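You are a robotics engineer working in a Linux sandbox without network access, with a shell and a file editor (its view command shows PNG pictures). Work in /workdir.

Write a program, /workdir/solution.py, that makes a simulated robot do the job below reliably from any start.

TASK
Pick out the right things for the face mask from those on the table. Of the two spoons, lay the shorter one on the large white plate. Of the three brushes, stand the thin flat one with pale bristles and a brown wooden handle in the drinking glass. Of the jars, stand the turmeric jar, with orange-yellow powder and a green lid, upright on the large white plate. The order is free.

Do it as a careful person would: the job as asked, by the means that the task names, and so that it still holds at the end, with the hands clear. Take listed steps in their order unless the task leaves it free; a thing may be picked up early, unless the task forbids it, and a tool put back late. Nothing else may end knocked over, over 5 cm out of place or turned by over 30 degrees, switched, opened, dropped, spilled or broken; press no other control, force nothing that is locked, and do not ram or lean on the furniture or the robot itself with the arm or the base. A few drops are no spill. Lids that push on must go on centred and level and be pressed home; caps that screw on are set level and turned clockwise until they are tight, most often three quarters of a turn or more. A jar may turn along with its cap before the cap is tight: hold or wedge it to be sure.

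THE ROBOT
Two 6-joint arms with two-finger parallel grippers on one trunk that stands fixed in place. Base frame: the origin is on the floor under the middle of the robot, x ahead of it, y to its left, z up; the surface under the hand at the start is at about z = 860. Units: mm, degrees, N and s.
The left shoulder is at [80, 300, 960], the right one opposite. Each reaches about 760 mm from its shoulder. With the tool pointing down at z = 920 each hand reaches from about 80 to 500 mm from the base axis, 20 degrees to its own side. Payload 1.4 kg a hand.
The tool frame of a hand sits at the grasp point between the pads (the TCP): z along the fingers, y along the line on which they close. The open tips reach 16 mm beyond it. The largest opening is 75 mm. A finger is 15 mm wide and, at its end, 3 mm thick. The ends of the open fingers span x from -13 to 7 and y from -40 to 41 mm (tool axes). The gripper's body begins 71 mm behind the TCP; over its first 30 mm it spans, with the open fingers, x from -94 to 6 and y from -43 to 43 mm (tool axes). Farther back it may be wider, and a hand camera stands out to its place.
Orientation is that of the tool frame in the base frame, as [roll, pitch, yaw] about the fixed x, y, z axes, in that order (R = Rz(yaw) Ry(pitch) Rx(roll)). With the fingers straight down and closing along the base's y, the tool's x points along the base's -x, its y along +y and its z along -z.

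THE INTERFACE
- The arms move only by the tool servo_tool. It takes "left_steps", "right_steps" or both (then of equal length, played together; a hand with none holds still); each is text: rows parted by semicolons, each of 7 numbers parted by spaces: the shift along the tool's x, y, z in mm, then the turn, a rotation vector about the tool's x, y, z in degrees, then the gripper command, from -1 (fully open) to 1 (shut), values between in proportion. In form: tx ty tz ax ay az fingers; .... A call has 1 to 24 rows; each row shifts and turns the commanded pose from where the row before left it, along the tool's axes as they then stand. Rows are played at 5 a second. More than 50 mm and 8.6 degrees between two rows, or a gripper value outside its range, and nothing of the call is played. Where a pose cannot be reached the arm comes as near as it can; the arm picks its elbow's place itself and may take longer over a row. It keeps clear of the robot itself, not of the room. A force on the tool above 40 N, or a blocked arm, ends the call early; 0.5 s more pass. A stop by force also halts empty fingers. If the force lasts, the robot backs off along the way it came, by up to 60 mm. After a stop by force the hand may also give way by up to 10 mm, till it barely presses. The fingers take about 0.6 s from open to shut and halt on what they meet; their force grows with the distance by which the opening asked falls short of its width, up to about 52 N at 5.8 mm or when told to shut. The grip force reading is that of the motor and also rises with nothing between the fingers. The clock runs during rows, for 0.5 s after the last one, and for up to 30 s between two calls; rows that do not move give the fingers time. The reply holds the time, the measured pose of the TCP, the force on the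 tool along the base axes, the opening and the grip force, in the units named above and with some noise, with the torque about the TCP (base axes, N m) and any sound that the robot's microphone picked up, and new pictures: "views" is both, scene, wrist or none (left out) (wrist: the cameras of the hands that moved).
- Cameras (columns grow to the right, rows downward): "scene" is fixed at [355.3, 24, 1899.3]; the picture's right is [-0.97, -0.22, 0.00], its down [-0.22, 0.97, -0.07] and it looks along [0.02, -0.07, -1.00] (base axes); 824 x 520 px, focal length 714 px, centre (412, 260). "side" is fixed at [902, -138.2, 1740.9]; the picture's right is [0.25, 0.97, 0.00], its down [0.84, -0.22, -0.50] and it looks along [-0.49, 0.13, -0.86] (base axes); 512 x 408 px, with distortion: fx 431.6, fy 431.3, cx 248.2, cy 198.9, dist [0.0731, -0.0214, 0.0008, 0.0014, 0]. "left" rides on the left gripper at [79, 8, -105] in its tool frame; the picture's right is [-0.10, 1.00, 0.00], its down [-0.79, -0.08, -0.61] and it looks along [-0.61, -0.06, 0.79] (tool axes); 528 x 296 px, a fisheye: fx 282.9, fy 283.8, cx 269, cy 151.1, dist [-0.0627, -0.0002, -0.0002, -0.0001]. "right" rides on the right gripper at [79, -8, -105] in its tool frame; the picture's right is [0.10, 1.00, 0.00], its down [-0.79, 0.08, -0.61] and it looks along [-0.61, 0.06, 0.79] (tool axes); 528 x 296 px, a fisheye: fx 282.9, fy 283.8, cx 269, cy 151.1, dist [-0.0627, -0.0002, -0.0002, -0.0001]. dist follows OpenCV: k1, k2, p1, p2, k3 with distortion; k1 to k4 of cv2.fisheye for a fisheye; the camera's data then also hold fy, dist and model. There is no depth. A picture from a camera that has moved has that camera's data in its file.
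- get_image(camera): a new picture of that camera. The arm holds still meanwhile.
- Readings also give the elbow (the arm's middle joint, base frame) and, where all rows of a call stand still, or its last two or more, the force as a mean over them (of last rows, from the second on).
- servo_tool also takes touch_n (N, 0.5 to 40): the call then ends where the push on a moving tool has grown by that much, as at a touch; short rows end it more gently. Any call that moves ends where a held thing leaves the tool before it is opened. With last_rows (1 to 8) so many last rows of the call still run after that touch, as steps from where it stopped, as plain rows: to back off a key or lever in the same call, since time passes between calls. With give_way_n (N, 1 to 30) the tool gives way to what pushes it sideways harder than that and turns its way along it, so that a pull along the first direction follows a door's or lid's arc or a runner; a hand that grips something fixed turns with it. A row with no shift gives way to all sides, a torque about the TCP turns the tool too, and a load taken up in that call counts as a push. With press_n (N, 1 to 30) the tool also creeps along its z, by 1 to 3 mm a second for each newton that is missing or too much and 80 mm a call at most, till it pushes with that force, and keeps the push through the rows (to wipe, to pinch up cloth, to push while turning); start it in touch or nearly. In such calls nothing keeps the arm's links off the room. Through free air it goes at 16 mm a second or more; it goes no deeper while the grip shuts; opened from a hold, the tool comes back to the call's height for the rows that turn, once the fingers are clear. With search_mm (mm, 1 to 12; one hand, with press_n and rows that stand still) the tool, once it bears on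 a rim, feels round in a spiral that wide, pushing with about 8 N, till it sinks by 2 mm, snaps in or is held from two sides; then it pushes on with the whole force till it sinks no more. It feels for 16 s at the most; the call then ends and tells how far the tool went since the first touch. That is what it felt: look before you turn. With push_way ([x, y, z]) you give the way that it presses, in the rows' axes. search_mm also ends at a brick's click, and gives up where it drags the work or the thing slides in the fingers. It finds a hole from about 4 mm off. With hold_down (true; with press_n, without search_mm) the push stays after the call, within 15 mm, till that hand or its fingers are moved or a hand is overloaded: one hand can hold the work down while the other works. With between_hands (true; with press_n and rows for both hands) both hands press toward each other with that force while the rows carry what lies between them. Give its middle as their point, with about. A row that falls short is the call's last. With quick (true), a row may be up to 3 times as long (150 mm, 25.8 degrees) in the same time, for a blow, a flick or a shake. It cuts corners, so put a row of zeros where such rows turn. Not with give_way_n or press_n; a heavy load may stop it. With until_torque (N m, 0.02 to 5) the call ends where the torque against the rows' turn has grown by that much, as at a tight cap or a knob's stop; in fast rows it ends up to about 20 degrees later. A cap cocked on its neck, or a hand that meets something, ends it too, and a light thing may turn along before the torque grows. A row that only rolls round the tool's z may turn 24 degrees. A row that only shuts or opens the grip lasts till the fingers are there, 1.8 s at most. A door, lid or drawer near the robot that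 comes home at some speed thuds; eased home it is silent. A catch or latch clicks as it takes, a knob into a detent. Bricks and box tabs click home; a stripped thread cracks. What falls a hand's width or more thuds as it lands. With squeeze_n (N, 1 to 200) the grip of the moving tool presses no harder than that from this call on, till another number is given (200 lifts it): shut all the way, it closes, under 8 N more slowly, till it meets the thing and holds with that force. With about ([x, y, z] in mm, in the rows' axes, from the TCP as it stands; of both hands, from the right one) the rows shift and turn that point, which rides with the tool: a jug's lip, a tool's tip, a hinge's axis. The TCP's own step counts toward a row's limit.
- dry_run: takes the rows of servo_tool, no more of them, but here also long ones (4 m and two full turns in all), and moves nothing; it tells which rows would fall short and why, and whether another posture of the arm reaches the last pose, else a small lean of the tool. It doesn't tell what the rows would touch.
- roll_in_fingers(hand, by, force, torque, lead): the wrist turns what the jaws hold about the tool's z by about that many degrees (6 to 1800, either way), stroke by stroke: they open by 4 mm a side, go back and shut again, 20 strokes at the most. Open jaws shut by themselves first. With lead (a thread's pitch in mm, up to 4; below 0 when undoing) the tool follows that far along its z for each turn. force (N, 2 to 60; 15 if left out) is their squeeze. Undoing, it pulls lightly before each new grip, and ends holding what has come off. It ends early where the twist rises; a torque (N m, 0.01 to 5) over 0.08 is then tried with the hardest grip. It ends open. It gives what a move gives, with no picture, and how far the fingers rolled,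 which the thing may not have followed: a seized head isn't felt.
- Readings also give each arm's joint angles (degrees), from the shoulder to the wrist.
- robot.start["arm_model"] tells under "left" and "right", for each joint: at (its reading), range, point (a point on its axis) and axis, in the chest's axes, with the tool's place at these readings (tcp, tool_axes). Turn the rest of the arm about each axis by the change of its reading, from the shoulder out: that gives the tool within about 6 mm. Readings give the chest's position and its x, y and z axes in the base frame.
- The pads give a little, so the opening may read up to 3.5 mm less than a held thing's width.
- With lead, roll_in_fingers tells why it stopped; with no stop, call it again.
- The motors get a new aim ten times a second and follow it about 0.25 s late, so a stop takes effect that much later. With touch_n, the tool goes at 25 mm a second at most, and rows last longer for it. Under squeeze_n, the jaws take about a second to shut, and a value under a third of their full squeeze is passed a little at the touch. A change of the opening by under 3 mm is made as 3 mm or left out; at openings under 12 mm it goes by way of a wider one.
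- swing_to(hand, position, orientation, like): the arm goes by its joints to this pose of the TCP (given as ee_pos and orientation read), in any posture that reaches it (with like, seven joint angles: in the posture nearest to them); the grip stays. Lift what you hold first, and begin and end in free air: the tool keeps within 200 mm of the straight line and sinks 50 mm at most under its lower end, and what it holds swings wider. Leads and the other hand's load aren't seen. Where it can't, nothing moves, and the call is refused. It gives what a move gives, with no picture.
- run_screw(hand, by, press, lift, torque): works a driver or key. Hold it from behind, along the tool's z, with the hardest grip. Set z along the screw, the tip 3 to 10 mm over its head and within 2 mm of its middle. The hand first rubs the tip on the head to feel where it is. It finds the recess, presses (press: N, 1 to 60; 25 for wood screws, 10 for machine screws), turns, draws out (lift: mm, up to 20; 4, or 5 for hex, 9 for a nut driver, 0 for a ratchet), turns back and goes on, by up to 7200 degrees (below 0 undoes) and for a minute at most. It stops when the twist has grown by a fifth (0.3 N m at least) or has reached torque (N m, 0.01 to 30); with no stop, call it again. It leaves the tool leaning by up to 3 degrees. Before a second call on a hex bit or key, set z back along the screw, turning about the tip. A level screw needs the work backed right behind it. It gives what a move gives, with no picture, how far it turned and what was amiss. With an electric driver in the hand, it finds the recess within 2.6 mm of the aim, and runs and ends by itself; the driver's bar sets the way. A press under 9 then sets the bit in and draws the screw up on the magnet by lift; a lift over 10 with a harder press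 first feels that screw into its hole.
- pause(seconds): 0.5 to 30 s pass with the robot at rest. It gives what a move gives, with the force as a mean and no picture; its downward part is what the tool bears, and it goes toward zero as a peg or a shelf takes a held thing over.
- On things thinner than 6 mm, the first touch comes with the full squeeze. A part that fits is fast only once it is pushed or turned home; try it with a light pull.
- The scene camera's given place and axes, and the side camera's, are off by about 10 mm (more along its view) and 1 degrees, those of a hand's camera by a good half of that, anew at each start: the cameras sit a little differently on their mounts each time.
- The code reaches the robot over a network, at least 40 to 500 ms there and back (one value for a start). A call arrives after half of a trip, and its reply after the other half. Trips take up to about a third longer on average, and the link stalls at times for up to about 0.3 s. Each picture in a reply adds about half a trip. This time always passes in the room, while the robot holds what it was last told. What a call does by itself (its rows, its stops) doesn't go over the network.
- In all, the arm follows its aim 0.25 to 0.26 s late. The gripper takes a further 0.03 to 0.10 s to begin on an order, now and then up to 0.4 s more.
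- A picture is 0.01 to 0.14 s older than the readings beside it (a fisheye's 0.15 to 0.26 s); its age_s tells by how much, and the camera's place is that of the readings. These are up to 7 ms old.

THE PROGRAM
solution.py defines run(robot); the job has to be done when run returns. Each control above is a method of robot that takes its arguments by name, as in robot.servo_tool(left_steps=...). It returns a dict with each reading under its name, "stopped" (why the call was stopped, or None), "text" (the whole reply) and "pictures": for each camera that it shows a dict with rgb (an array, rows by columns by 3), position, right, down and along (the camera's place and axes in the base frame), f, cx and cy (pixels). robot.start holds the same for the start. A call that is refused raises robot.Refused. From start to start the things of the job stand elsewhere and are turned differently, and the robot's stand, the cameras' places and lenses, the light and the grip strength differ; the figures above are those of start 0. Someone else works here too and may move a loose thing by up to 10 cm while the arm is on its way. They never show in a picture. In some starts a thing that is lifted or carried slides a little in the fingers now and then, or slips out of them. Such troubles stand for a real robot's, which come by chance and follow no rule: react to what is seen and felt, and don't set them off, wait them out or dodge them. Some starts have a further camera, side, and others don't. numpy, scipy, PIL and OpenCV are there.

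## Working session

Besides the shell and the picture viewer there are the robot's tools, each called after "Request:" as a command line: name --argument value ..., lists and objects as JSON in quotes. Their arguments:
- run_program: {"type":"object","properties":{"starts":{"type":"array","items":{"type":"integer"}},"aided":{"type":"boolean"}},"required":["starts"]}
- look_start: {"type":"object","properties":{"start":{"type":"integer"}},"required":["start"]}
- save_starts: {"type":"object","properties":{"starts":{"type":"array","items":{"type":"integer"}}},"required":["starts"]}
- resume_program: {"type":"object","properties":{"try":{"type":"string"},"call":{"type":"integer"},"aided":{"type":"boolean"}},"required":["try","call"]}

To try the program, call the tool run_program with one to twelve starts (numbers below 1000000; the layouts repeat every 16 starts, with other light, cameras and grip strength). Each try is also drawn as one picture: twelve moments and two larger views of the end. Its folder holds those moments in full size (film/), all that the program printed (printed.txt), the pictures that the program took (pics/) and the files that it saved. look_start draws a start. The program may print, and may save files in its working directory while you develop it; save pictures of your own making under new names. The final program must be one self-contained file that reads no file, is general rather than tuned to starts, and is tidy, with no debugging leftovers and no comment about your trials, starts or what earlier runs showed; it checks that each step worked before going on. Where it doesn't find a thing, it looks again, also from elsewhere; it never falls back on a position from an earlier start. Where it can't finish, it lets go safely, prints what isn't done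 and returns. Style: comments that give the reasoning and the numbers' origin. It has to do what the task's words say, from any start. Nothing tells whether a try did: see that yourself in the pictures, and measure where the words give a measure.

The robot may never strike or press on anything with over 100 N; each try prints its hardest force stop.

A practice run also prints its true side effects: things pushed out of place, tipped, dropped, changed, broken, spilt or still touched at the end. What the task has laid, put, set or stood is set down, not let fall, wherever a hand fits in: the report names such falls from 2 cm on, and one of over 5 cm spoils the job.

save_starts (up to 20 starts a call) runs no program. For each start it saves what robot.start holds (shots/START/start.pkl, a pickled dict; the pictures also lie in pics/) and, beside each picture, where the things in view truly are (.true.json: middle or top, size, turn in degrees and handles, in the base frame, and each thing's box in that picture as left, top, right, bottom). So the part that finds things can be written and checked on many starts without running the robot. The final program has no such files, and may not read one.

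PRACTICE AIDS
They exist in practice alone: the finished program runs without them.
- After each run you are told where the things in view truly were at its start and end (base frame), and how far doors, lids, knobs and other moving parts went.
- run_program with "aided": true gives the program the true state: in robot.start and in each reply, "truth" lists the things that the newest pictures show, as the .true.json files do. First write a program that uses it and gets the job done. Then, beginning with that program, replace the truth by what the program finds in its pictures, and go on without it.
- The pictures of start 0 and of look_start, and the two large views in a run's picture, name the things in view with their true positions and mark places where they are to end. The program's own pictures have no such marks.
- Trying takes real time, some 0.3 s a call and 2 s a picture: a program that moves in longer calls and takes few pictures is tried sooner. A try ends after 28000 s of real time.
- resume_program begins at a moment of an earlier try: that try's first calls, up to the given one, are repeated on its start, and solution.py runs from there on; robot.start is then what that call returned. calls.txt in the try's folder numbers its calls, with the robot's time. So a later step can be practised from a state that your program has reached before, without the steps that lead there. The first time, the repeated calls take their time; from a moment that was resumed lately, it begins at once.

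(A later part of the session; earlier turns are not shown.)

View /workdir/dev/out/s.png

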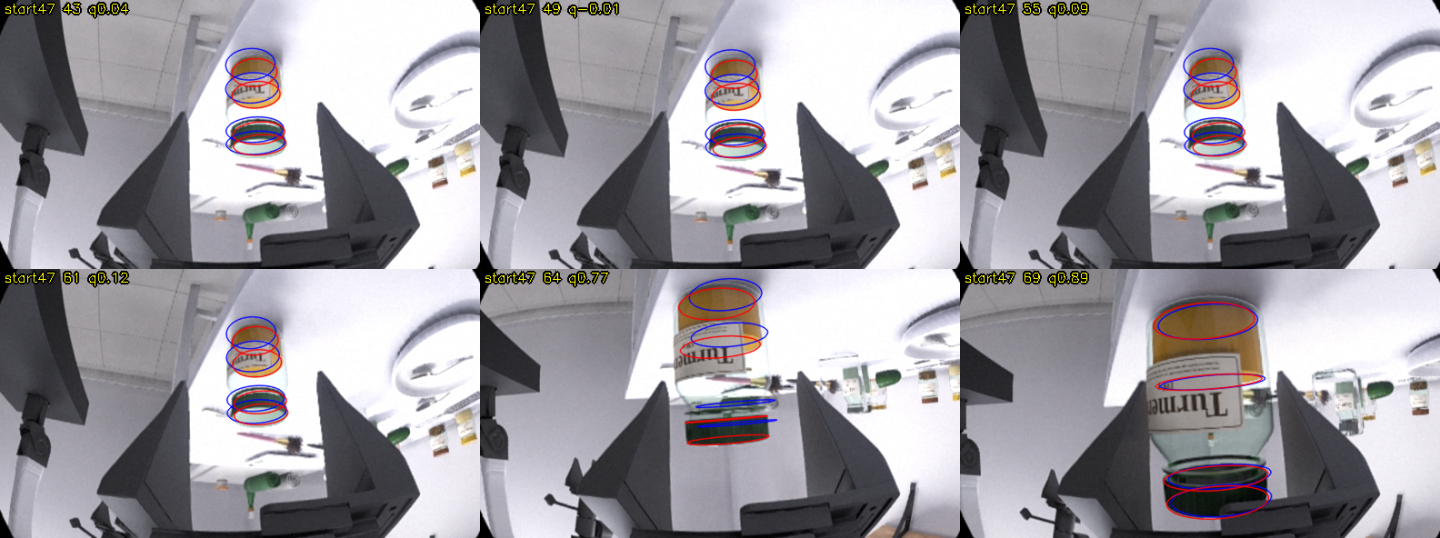

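```bash
cd /workdir; cat dev/src/20_vision.py
```

```text
# ---------------------------------------------------------------------------------- cameras
class Camera:
    """A picture with its lens. `pose` has the picture's right, down and along as its axes;
    `shown` marks the pixels that show the room, not the lens's black corners or the fingers."""

    def __init__(self, picture):
        self.rgb = np.asarray(picture["rgb"], np.float32)
        self.pose = shift(picture["position"])
        u, _, vt = np.linalg.svd(np.transpose([picture[k] for k in ("right", "down", "along")]))
        self.pose[:3, :3] = u @ vt
        self.focal = np.array([picture["f"], picture.get("fy", picture["f"])])
        self.centre = np.array([picture["cx"], picture["cy"]]) - 0.5
        self.fisheye = picture.get("model") == "fisheye"
        self.dist = np.array(picture.get("dist", np.zeros(5)), float)
        self.shown = np.ones(self.rgb.shape[:2], np.float32)
        if self.fisheye:
            rows, columns = np.indices(self.shown.shape)
            self.shown[np.hypot(columns - self.centre[0], rows - self.centre[1]) > 266] = 0

    def project(self, points):
        """Pixels of points; those outside the lens's field come far outside the picture."""
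        local, k = carry(inv(self.pose), points), self.dist
        across = np.hypot(local[..., 0], local[..., 1]) + 1e-9
        angle = np.arctan2(across, local[..., 2])
        if self.fisheye:
            seen = angle < 1.6
            bent = np.polyval([*k[3::-1], 1], angle ** 2) * angle
            xy = local[..., :2] * (bent / across)[..., None]
        else:
            seen = angle < 0.95
            xy = local[..., :2] / np.maximum(local[..., 2:], 1)
            x, y, r2 = xy[..., 0], xy[..., 1], (xy ** 2).sum(-1)
            xy = xy * np.polyval([k[4], k[1], k[0], 1], r2)[..., None] + np.stack(
                [2 * k[2] * x * y + k[3] * (r2 + 2 * x * x),
                 k[2] * (r2 + 2 * y * y) + 2 * k[3] * x * y], -1)
        return np.where(seen[..., None], xy * self.focal + self.centre, -1e4)

    def silhouette(self, bodies):
        """A mask of convex bodies, each given by points on it."""
        return fill(self.shown.shape, [self.project(body) for body in bodies])

    def hide(self, T, balls):
        """Take what lies behind these balls, placed at T, as not shown."""
        centres = carry(T, balls[:, :3])
        sizes = balls[:, 3] * self.focal[0] / norm(centres - self.pose[:3, 3])
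        for pixel, size in zip(self.project(centres), sizes):
            cv2.circle(self.shown, (int(pixel[0]), int(pixel[1])), int(size), 0, -1)

    def balanced(self):
        """The picture with its bright parts, mostly the white table, made white."""
        grey = self.rgb.mean(-1)[::4, ::4]
        low, high = np.percentile(grey, [60, 90])
        return self.rgb / (self.rgb[::4, ::4][(grey >= low) & (grey <= high)].mean(0) + 1)


def fill(shape, outlines):
    """A mask of the convex hulls of sets of pixels, placed to 1/16 pixel."""
    mask = np.zeros(shape, np.uint8)
    for pixels in outlines:
        pixels = pixels[pixels[:, 0] > -5e3]
        if len(pixels) > 2:
            cv2.fillConvexPoly(mask, cv2.convexHull((16 * pixels).astype(np.int32)), 1, shift=4)
    return mask


def sample(image, pixels):
    """An image's values at pixels (column, row), interpolated; 0 outside it."""
    flat = np.asarray(pixels, np.float32).reshape(-1, 2)
    table = np.resize(flat, (len(flat) // 1024 + 1, 1024, 2))       # remap wants two axes
    values = cv2.remap(image.astype(np.float32, copy=False), table, None, cv2.INTER_LINEAR)
    return values.reshape(-1, *image.shape[2:])[:len(flat)].reshape(
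        np.shape(pixels)[:-1] + image.shape[2:])


def disc(radius):
    return cv2.getStructuringElement(cv2.MORPH_ELLIPSE, (2 * max(1, int(round(radius))) + 1,) * 2)


def blur(image, sigma):
    return cv2.GaussianBlur(image, (0, 0), sigma)


def ramp(value, low, high):
    """0 at `low`, 1 at `high`: a soft threshold."""
    return np.clip((value - low) / (high - low), 0, 1).astype(np.float32)


def circle(radius, z, count=32):
    a = np.arange(count) * 2 * np.pi / count
    return np.column_stack([radius * np.cos(a), radius * np.sin(a), z + 0 * a])


def climb(score, start, steps, halvings):
    """Pattern search for the best values near `start`. `score` takes rows of values."""
    moves = np.column_stack(grid(*[[0, -1, 1]] * len(start))) * steps
    best = np.array(start, float)
    for _ in range(halvings + 1):
        for _ in range(12):
            scores = score(best + moves)
            best = best + moves[scores.argmax()]
            if scores.argmax() == 0:
                break
        moves = moves / 2
    return best, scores.max()


# ------------------------------------------------------------------------ the hand's camera
def finger_bodies(opening):
    """The fingers and their rail as convex bodies in tool axes, from their outline in the
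    hand's camera: at each z, the x of the back edge and the thickness."""
    outline = [(16, -4, 2), (4, -15, 3.3), (-12, -26, 6.8), (-30, -37, 14), (-50, -46, 22),
               (-68, -52, 21)]
    cuts = [[(6 if z > 10 else 7, 0, z), (6 if z > 10 else 7, thick, z), (back, 0, z)]
            for z, back, thick in outline]
    bodies = [(np.array(a + b) + [0, opening / 2, 0]) * [1, side, 1]
              for a, b in zip(cuts, cuts[1:]) for side in (1, -1)]
    return bodies + [np.column_stack(grid([-40.0, 11.0], np.linspace(-46, 46, 5), [-65.0, -80.0]))]


def fit_mount(looks):
    """How far the hand's camera sits from its given place (up to 13 mm on each tool axis), from
    where the black fingers show. Several looks outvote dark things behind the fingers."""
    darks = []
    for camera, _, _ in looks:
        grey = camera.rgb.mean(-1)[:230]            # the rail, below that, is modelled too roughly
        black, white = np.percentile(grey[120:, 130:400], [6, 70])
        darks.append(2 * ramp(grey, 0.5 * (black + white), 0.8 * black + 0.2 * white) - 1)

    def score(offsets):
        return np.array([sum(
            dark[camera.silhouette([carry(pose, body - offset)
                                    for body in finger_bodies(opening)[:-1]])[:230] > 0].sum()
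            for dark, (camera, pose, opening) in zip(darks, looks)) for offset in offsets])

    return np.clip(climb(score, np.zeros(3), 4.0, 3)[0], -20, 20)


# ------------------------------------------------------------------------ maps of the table
class Map:
    """A picture laid out on a level plane, with what tells the things apart. Colours are taken
    relative to the bright ground round each point, which cancels the camera's exposure and
    colour cast, and soft shadows too."""

    def __init__(self, camera, low, high, step, table=TABLE, close=False):
        self.camera, self.low, self.step, self.table = camera, np.array(low, float), step, table
        x, y = np.meshgrid(np.arange(low[0], high[0], step), np.arange(low[1], high[1], step))
        self.points = np.stack([x, y, 0 * x + table + 5], -1)
        pixels = camera.project(self.points)
        self.valid = (sample(camera.shown, pixels) > 0.99).astype(np.float32)
        self.rgb = sample(camera.rgb, pixels) * self.valid[..., None] + 1
        ratio = self.rgb / self.ground(24)          # wider than a spoon's bowl
        red, green, blue = np.moveaxis(ratio, -1, 0)
        self.dark = (1 - ratio.mean(-1)) * self.valid
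        # The wood reads 0.3 to 0.5 less in blue than in red, with green halfway; in the pink
        # brush, green is the lowest.
        warm = (red - blue) / (red + 0.1) * self.valid
        green_share = (green - blue) / np.maximum(red - blue, 0.01)
        self.wood = (ramp(warm, 0.10, 0.26) * ramp(red, 0.25, 0.45)
                     * ramp(green_share, 0.15, 0.35) * ramp(green_share, 0.95, 0.75))
        # The bristles are only a faint cream, and the ferrule may be all glare but its outline.
        self.odd = ramp(blur(np.maximum(self.dark, 2 * warm), 3 / step), 0.03, 0.13) * self.valid
        # Across a thing's outline the brightness changes by 3 % a mm or more, in a shadow by 1 %.
        self.shade = np.log(self.rgb.mean(-1))
        self.sharp = (np.hypot(*np.gradient(blur(self.shade, 1.0))) / step
                      * cv2.erode(self.valid, disc(4)))
        # Steel mirrors the dark room, with highlights that the closing fills; shadows are paler.
        # From close by it may be all glare but its outline. Unlike a make-up brush, it has
        # hardly any colour.
        filled = cv2.morphologyEx(self.dark, cv2.MORPH_CLOSE, disc(3.5 / step))
        self.steel = ramp(filled, 0.10, 0.36)
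        if close:
            outlined = cv2.morphologyEx(self.sharp, cv2.MORPH_CLOSE, disc(6 / step))
            self.steel = np.maximum(self.steel, ramp(cv2.erode(outlined, disc(1.5 / step)), 0.02, 0.06))
        self.steel *= ramp(blur(warm, 3 / step), 0.33, 0.23) * self.valid
        self.bulky = 1 - (self.rgb / self.ground(70)).min(-1)     # also shows wide things
        self.solid = np.maximum(ramp(filled, 0.25, 0.45), ramp(self.bulky, 0.5, 0.65)) * self.valid

    def ground(self, radius):
        """The colour left when all darker things narrower than twice the radius are taken away."""
        coarse = cv2.resize(self.rgb, None, fx=self.step / 4, fy=self.step / 4,
                            interpolation=cv2.INTER_AREA)
        closed = cv2.morphologyEx(cv2.medianBlur(coarse, 3), cv2.MORPH_CLOSE, disc(radius / 4))
        return cv2.resize(blur(closed, 0.8), self.valid.shape[::-1])

    def blank(self, points):
        """Take what lies behind a convex body, given by points on it, as not shown."""
        keep = 1 - fill(self.valid.shape, [self.pixels(points)])
        for feature in (self.valid, self.wood, self.odd, self.steel, self.solid):
            feature *= keep

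    def pixels(self, points):
        """Where points at any height show in the map."""
        eye = self.camera.pose[:3, 3]
        along = (self.table + 5 - eye[2]) / np.minimum(points[..., 2:] - eye[2], -1)
        return (eye[:2] + along * (points[..., :2] - eye[:2]) - self.low) / self.step

    def under(self, pixels, height):
        """The places on the table of points that show at these pixels and are this high."""
        eye = self.camera.pose[:3, 3]
        along = (self.table + height - eye[2]) / (self.table + 5 - eye[2])
        return eye[:2] + along * (self.low + self.step * np.asarray(pixels) - eye[:2])

    def poses(self, values):
        """Poses on the table from rows of x, y and heading."""
        return shift(values[..., 0], values[..., 1], self.table) @ turn(2, values[..., 2])


def peaks(image, count, apart):
    """Pixels of the highest values, no two of them nearer than `apart`."""
    image, found = image.copy(), []
    for _ in range(count):
        found.append(cv2.minMaxLoc(image)[3])
        cv2.circle(image, found[-1], int(apart), float(image.min()), -1)
    return found


# -------------------------------------------------------------------- the spoon and the brush
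def patch(xs, ys, z):
    return np.column_stack(grid(xs, ys, [z]))


def oval(a, b, z):
    return circle(1, 0, 16) * [a, b, 0] + [46.5, 0, z]


# Parts of each shape: points, the feature looked for there, and its weight. A part with a
# negative weight lies beside or beyond the thing, where the feature must not be: this is what
# tells the teaspoon (140 mm, bowl 47 x 29) from the long spoon (195 mm, bowl 65 x 40).
SHAPES = {
    "spoon": [(np.vstack([oval(19, 10.5, 7), oval(9, 5, 5)[::2]]), "steel", 0.45),
              (patch(np.linspace(-22, 20, 10), [0], 9), "steel", 0.25),
              (patch(np.linspace(-66, -28, 6), [-2, 2], 5), "steel", 0.30),
              (np.delete(oval(30, 21, 7), [7, 8, 9], 0), "solid", -1.0),
              (patch(np.linspace(-66, 14, 7), [-11, 11], 6), "solid", -0.6),
              (patch([4, 9, 14], [-6, 6], 9), "solid", -0.3),
              (patch(np.linspace(-98, -78, 4), [-2, 2], 2), "solid", -0.5)],
    "brush": [(patch(np.linspace(-26, 25, 8), [-2.5, 0, 2.5], 4), "wood", 0.45),
              (patch(np.linspace(-78, -32, 8), [-1.3, 1.3], 4), "wood", 0.35),
              (np.vstack([patch([34, 42], [-4, 4], 3), patch([54, 64, 74], [-6, 0, 6], 3)]),
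               "odd", 0.20),
              (patch([31, 35, 39, 43], [-2, 2], 4), "wood", -0.3),
              (patch(np.linspace(-76, 24, 8), [-8.5, 8.5], 4), "wood", -0.8),
              (patch([-85, -90, -95], [-2, 2], 4), "wood", -0.2),
              (patch([-62, -70, -78], [-4.2, 4.2], 4), "wood", -0.15),
              (patch([42, 54, 64, 74], [-26, 26], 3), "odd", -0.1),
              (patch([-94, -106, -118, -130], [-5, 5], 3), "odd", -0.1)],
    "handle's end": [(patch(np.linspace(-79, -49, 11), [-1, 1], 4), "wood", 1.0),
                     (patch(np.linspace(-100, -84, 6), [-2, 2], 4), "wood", -1.0),
                     (patch(np.linspace(-79, -49, 4), [-8, 8], 4), "wood", -1.0)],
}
# A point of the shape, and the feature that has to show there.
ANCHORS = {"spoon": ([46.5, 0, 0], "steel"), "brush": ([-26.0, 0, 0], "wood")}


def shape_score(view, name, poses, doubt):
    """1 for a thing that is all there, 0 and less for none. Hidden parts count for nothing,
    but hidden surroundings count against the thing by the share `doubt`."""
    total = 0
    for points, feature, weight in SHAPES[name]:
        pixels = view.pixels(carry(poses, points))
        present, shown = (sample(a, pixels).mean(-1) for a in (getattr(view, feature), view.valid))
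        total = total + weight * (2 * present - shown if weight > 0
                                  else present + doubt * (1 - shown))
    return total


def find_flat(view, name, near=None, within=np.inf):
    """The best fit of the spoon or the brush, as (pose, score); with `near`, the best one at
    most so far from that pose. In glare the brush's ends look alike, so it counts as pointing
    the other way than `near` only if that fits clearly better."""
    anchor, feature = ANCHORS[name]
    core = blur(getattr(view, feature), (6 if name == "spoon" else 1.5) / view.step)
    every = max(1, int(round((4 if name == "spoon" else 3) / view.step)))
    seeds = view.points[::every, ::every][core[::every, ::every] > 0.55][:, :2]
    if near is not None:
        expected = carry(near, anchor)[:2]
        seeds = np.vstack([expected, seeds[norm(seeds - expected) < within]])
    if not len(seeds):
        return None, -1.0
    seeds = seeds[::1 + len(seeds) // 2500]

    def poses(values):
        return view.poses(values) @ shift(-np.array(anchor))

    def score(values):
        if near is None:
            return shape_score(view, name, poses(values), 0.5)
        turned = 1 - np.cos(np.radians(values[:, 2] - yaw_of(near)))
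        return shape_score(view, name, poses(values), 0.0) - 0.08 * turned

    i, heading = grid(np.arange(len(seeds)), np.arange(0, 360, 4.0))
    values = np.column_stack([seeds[i], heading])
    scores = np.concatenate([score(part) for part in np.array_split(values, 1 + len(i) // 20000)])
    fits = []
    for _ in range(4):
        start = values[scores.argmax()]
        fits.append(climb(score, start, np.array([2.0, 2.0, 2.0]), 2))
        scores[(norm(values[:, :2] - start[:2]) < 30)
               & (np.cos(np.radians(values[:, 2] - start[2])) > 0.8)] = -9
    best, quality = max(fits, key=lambda fit: fit[1])
    return poses(best), quality


def brush_poses(view, tips, directions):
    """Poses of the brush from its tip and direction, with its flat side to the camera."""
    x = unit(directions)
    y = unit(np.cross(view.camera.pose[:3, 3] - tips, x))
    T = shift(tips)
    T[..., :3, :3] = np.stack([x, y, np.cross(x, y)], -1)
    return T @ shift(-BRUSH_TIP)


def find_standing_brush(view, glass):
    """The best fit with the tip on the glass's floor and the shaft on its rim: (pose, score)."""
    def poses(values):
        tips = glass[:3, 3] + np.column_stack([values[:, :2], 0 * values[:, 0] + GLASS_FLOOR])
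        rims = carry(glass @ turn(2, values[:, 2]), [GLASS_RADIUS - 5, 0, GLASS_RIM])
        return brush_poses(view, tips, rims - tips)

    def score(values):
        return shape_score(view, "brush", poses(values), 0.0) - ramp(norm(values[:, :2]), 36, 44)

    values = np.column_stack(grid(*[np.arange(-36, 37, 4.0)] * 2, np.arange(0, 360, 8.0)))
    best, quality = climb(score, values[score(values).argmax()], np.array([2.0, 2.0, 4.0]), 1)
    return poses(best[None])[0], quality


def find_held_tip(view, T):
    """How far, sideways, the tip of the brush in the hand is from where it would be at the
    pose T: (shift, score)."""
    def score(values):
        tips = carry(T, BRUSH_TIP) + np.column_stack([values[:, :2], 0 * values[:, 0]])
        poses = brush_poses(view, tips, T[:3, 0] + values[:, 2:] * across)
        return shape_score(view, "handle's end", poses, 0.0)

    across = brush_poses(view, carry(T, BRUSH_TIP), T[:3, 0])[:3, 1]
    values = np.column_stack(grid(*[np.arange(-44, 45, 2.0)] * 2, np.linspace(-0.2, 0.2, 5)))
    best, quality = climb(score, values[score(values).argmax()], np.array([1.0, 1.0, 0.05]), 1)
    return np.array([*best[:2], 0.0]), quality


# ------------------------------------------------------------------- the plate and the glass
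def ring_search(view, image, radius, height, score):
    """The best level ring, as (pose, score). `image` shows where its line may be; the likeliest
    places are then judged by `score(centres, radii)`, with 4 % allowed on the size."""
    centre = view.points[0, 0] + [0, 0, height - 5]
    size = norm(view.pixels(centre + [radius, 0, 0]) - view.pixels(centre))
    offsets = np.indices((2 * int(size) + 7,) * 2) - (int(size) + 3)
    kernel = np.exp(-0.5 * ((np.hypot(*offsets) - size) / (1 + size / 60)) ** 2).astype(np.float32)
    votes = cv2.filter2D(image, -1, kernel / kernel.sum(), borderType=cv2.BORDER_CONSTANT)

    def judged(values):
        centres = np.column_stack([values[:, :2], 0 * values[:, 0] + view.table + height])
        return score(centres, values[:, 2]) - ramp(np.abs(values[:, 2] / radius - 1), 0.04, 0.1)

    best, quality = max((climb(judged, [*view.under(peak, height), radius],
                               np.array([2.0, 2.0, 1.0]), 2) for peak in peaks(votes, 8, size / 3)),
                        key=lambda fit: fit[1])
    return shift(*best[:2], view.table), quality


def round_samples(view, image, centres, radii):
    return sample(image, view.pixels(centres[:, None] + radii[:, None, None] * circle(1, 0, 72)))


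def find_plate(view):
    """The rim is a bright ring between the shadow under it and the shade of its inner slope."""
    shade = blur(view.shade, 0.6 / view.step)
    ridge = shade - cv2.morphologyEx(shade, cv2.MORPH_OPEN, disc(6 / view.step))
    inside = cv2.erode(view.valid, disc(8 / view.step))

    def score(centres, radii):
        rim, outer, inner = (round_samples(view, shade, centres, radii + d) for d in (0, 5, -5))
        return ((ramp(rim - outer, 0, 0.10) + ramp(rim - inner, 0, 0.06)) / 2
                * round_samples(view, inside, centres, radii)).mean(-1)

    return ring_search(view, ramp(ridge, 0.01, 0.06) * inside, PLATE_RADIUS - 2.5, PLATE_RIM, score)


def find_glass(view):
    """From above, little shows of the glass but its rim: a thin dark ring, clear on both sides."""
    shade = view.shade
    furrow = cv2.morphologyEx(shade, cv2.MORPH_CLOSE, disc(4 / view.step)) - shade
    inside = cv2.erode(view.valid, disc(6 / view.step))

    def score(centres, radii):
        rim, outer, inner = (round_samples(view, shade, centres, radii + d) for d in (0, 4, -4))
        return (ramp(np.minimum(outer, inner) - rim, 0.02, 0.16)
                * round_samples(view, inside, centres, radii)).mean(-1)

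    return ring_search(view, ramp(furrow, 0.04, 0.2) * inside, GLASS_RADIUS, GLASS_RIM, score)


# ---------------------------------------------------------------------------------- the jar
LID_MIDDLE = np.array([0.0, 0.0, JAR_TOP - LID_HEIGHT / 2])
LID = np.vstack([circle(LID_RADIUS, JAR_TOP), circle(LID_RADIUS, JAR_TOP - LID_HEIGHT)])
POWDER = np.vstack([circle(26.4, 4), circle(26.4, 35)])
WHOLE_JAR = np.vstack([circle(JAR_RADIUS + 3, 0), circle(JAR_RADIUS, JAR_TOP + 3)])


def find_jar(camera, near=None, within=np.inf, close=False):
    """The jar with the green lid and the orange powder, upright or, after a mishap, on its
    side, as (pose, score); with `near`, the best fit at most so far from that pose."""
    red, green, blue = np.moveaxis(camera.balanced(), -1, 0)
    # The lid's green stands 0.2 to 0.5 above its red and blue, that of the clay jar's lid 0.1.
    # The powder's blue is 0.5 to 0.7 below its red, the label's 0.2.
    lid = ramp((green - np.maximum(red, blue)) / (green + 0.05), 0.10, 0.18) * camera.shown
    powder = (ramp((red - blue) / (red + 0.05), 0.28, 0.44) * camera.shown
              * ramp((green - blue) / np.maximum(red - blue, 0.01), 0.2, 0.35) * (red > green))
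    # From close by, in the hand's shadow, the lid's side is all but black.
    black = close * ramp(green, 0.3, 0.2) * (green > 0.9 * red) * camera.shown
    for_lid = 2 * np.maximum(lid, black) - camera.shown
    # The label may hide most of the powder, so what isn't orange counts less against a fit.
    for_powder = 2 * powder - (0.7 if close else 0.4) * camera.shown
    eye = camera.pose[:3, 3]

    def total(image, mask):
        return cv2.mean(image, mask)[0] * cv2.countNonZero(mask)

    def masks(T):
        top = camera.silhouette([carry(T, LID)])
        return top, camera.silhouette([carry(T, POWDER)]) & ~top

    def pixels_right(T):
        top, body = masks(T)
        return total(for_lid, top) + total(for_powder, body)

    def judge(T):
        """How fully the lid's outline is green, and no more than that, and the powder's orange.
        Seen from straight above the lid hides the powder, which then counts for nothing."""
        top, body = masks(T)
        around = camera.silhouette([carry(T, (LID - LID_MIDDLE) * [1.4, 1.4, 1.5] + LID_MIDDLE)])
        return ((pixels_right(T) - total(lid, around & ~top))
                / (total(camera.shown, top) + 0.5 * total(camera.shown, body) + 200))

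    def seeds(height, lifts):
        """The places where a lid at that height would show green within and none around."""
        x, y, z = grid(np.arange(240, 800, 6.0), np.arange(-620, 620, 6.0), height + lifts)
        centres = np.column_stack([x, y, z])
        if near is not None:
            centres = centres[norm(centres - carry(near, LID_MIDDLE)) < within]
        centres = centres[sample(lid, camera.project(centres)) > 0.5]
        across = unit(np.cross(centres - eye, UP + [1e-3, 0, 0]))
        upward = np.cross(across, unit(centres - eye))
        inner, outer = (sum(sample(lid, camera.project(centres + way))
                            for way in (a * across, -a * across, b * upward, -b * upward))
                        for a, b in ((20, 5), (34, 34)))
        rank, found = inner - outer - np.abs(centres[:, 2] - height) / 50, []
        while len(found) < 3 and len(rank) and rank.max() > 1:
            found.append(centres[rank.argmax()])
            rank[norm(centres - found[-1]) < 50] = -9
        return found

    def upright(seed):
        """Search along the line of sight and across it. From afar the outlines say little of
        the height, so leaving the table's costs a pixel at 2 mm; from close by, their
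        thousands of pixels outweigh that."""
        ray = unit(seed - 45 * UP - eye)
        across = unit(np.cross(ray, UP + [1e-3, 0, 0]))
        axes = np.array([2 * ray, across, np.cross(across, ray)])

        def score(rows):
            return np.array([pixels_right(shift(foot)) - (foot[2] - TABLE) ** 2 / 4
                             for foot in seed - LID_MIDDLE + rows @ axes])

        return shift(seed - LID_MIDDLE + climb(score, np.zeros(3), 4.0, 2)[0] @ axes)

    def lying(seed):
        def pose(row):
            return shift(seed + row[:3]) @ turn(2, row[3]) @ turn(1, 90) @ shift(-LID_MIDDLE)

        def score(rows):
            return np.array([pixels_right(pose(row)) - row[2] ** 2 / 2 for row in rows])

        rows = np.column_stack(grid([0], [0], [0], np.arange(0, 360, 15.0)))
        return pose(climb(score, rows[score(rows).argmax()], 4.0, 2)[0])

    # From close by the lid may be out of the picture, so the place expected is a seed too.
    expected = [] if near is None else [carry(near, LID_MIDDLE)]
    poses = []
    if near is None or not on_side("jar", near):
        poses += map(upright, seeds(TABLE + LID_MIDDLE[2], np.array([-14.0, 0, 14])) + expected)
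    if near is None or on_side("jar", near):
        poses += map(lying, seeds(TABLE + JAR_RADIUS, np.zeros(1)) + expected)
    if near is not None:
        poses = [T for T in poses if norm(carry(T - near, [0, 0, JAR_TOP / 2])) < within]
    # On its side the jar shows all its powder, so that such a fit has to score higher.
    return max(((T, judge(T) - 0.4 * (near is None and on_side("jar", T))) for T in poses),
               key=lambda fit: fit[1], default=(None, -1.0))


# ------------------------------------------------------------- the table and what else is on it
def find_edge(view):
    """A pose on the table's front edge with x pointing onto the table, or None. It is the
    farthest straight line that is all along brighter beyond than before."""
    x, heading = grid(np.arange(210, 480, 3.0), np.arange(-10, 10.1, 1.0))
    poses = shift(x, 0, TABLE) @ turn(2, heading)
    before, beyond = (view.pixels(carry(poses, patch([d], np.arange(-500, 501, 10.0), 0)))
                      for d in (-7, 7))
    shown = sample(view.valid, before) * sample(view.valid, beyond)
    steps = ramp(sample(view.shade, beyond) - sample(view.shade, before), 0.03, 0.15)
    scores = (steps * shown).sum(-1) / (shown.sum(-1) + 5)
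    return poses[(scores + x / 1000).argmax()] if scores.max() > 0.55 else None


def find_clutter(view, free, shaded):
    """Posts that cover whatever has an outline where `free` says that no known thing is; where
    it is `shaded`, a faint outline is a shadow's. One picture doesn't tell heights: what is as
    thin as a handle, or is the head on one, is taken as low, what is as wide as a jar as high."""
    marks = ((view.sharp > 0.016) | (view.solid > 0.5)) & free
    marks = cv2.morphologyEx(marks.astype(np.uint8), cv2.MORPH_CLOSE, disc(5 / view.step))
    count, labels = cv2.connectedComponents(marks)
    posts = []
    for blob in (labels == k for k in range(1, count)):
        faint = view.solid[blob].mean() < 0.15
        if blob.sum() * view.step ** 2 < 150 or (faint and shaded[blob].mean() > 0.6):
            continue
        # Of a glass bowl or a white thing only parts of the outline show: fill their hull.
        pixels = np.argwhere(blob)[:, ::-1]
        covered = fill(blob.shape, [pixels]) if faint else binary_fill_holes(blob)
        depth = cv2.distanceTransform((covered & free).astype(np.uint8), cv2.DIST_L2, 5)
        while depth.max() * view.step > 4 and len(posts) < 200:
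            _, size, _, pixel = cv2.minMaxLoc(depth)
            radius = size * view.step
            on_handle = radius < 33 and norm(pixels - pixel).max() * view.step > 125
            height = 20 + (18 if on_handle else 80) * ramp(radius, 17, 30)
            # What shows of a high thing may be its foot or its top.
            posts += [[*view.under(pixel, z), 0, radius, TABLE + height]
                      for z in ((5, height) if height > 50 else (5,))]
            cv2.circle(depth, pixel, int(size + 8 / view.step), 0, -1)
    return np.array(posts).reshape(-1, 5)
```

```bash
cd /workdir; grep -h "locate jar" runs/01[2-9]*/dbg.txt runs/02*/dbg.txt | sed -E 's/.*q(-?[0-9.]+) .*/\1/' | sort -n | head -40 | tr '\n' ' '; echo; grep "locate jar" runs/01[2-9]*/dbg.txt runs/02*/dbg.txt | grep -E "q(-|0\.[0-3])" | cut -c1-170; cat dev/multi.py
```

```text
-0.01 0.04 0.09 0.12 0.27 0.33 0.34 0.34 0.40 0.44 0.49 0.49 0.50 0.50 0.51 0.54 0.55 0.56 0.56 0.56 0.56 0.57 0.57 0.58 0.58 0.59 0.60 0.61 0.61 0.62 0.62 0.62 0.62 0.64 0.64 0.64 0.66 0.67 0.67 0.67 
runs/012_start3/dbg.txt: 53 t103 locate jar q0.34 [ 462.9 -183.8  853.1] y0 d[ 1.6 -3.5 -6.9] TRUE [ 463. -180.  906.] y-169 t0
runs/018_start1/dbg.txt: 10 t22 locate jar q0.27 [458.4  56.5 852. ] y0 d[ 7.3  0.2 -6.8] TRUE [450.  63. 906.] y-117 t0
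runs/018_start4/dbg.txt: 81 t164 locate jar q0.33 [497.9  32.4 886. ] y-148 d[-0.2  3.7  4. ] TRUE [458.  -3. 890.] y121 t91
runs/018_start5/dbg.txt: 50 t86 locate jar q0.34 [582.1 236.5 901. ] y-170 d[-3.  3.  1.] TRUE [532. 232. 902.] y57 t83
runs/020_start47/dbg.txt: 43 t72 locate jar q0.04 [444.8  -2.1 851.4] y0 d[ 16.  -20.3  -8.6] TRUE [432.  11. 906.] y-120 t0
runs/020_start47/dbg.txt: 49 t86 locate jar q-0.01 [444.6  -0.8 851.5] y0 d[ 16.  -20.4  -8.5] TRUE [432.  11. 906.] y-120 t0
runs/020_start47/dbg.txt: 55 t101 locate jar q0.09 [445.6  -1.6 851.5] y0 d[ 16.8 -19.9  -8.5] TRUE [432.  11. 906.] y-120 t0
runs/020_start47/dbg.txt: 61 t115 locate jar q0.12 [443.2   0.9 853.6] y0 d[ 14.4 -17.3  -6.4] TRUE [432.  11. 906.] y-120 t0
"""multi.py run:name:a:b ... : wrist looks of several runs with the fit drawn"""
from looks import *
ims=[]
for arg in sys.argv[1:]:
    run,name,a,b=arg.split(':')
    for k,cam,tr in looks(run):
        if k['name']==name and int(a)<=k['call']<=int(b):
            im=np.ascontiguousarray(cam.rgb.astype(np.uint8))
            drawthing(im,cam,name,k['world']['things'][name],(0,0,255)); drawthing(im,cam,name,k['T'],(255,0,0))
            ims.append(label(im,f"{run[4:]} {k['call']} q{k['x']:.2f}"))
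save(tile(ims,3,480))
```

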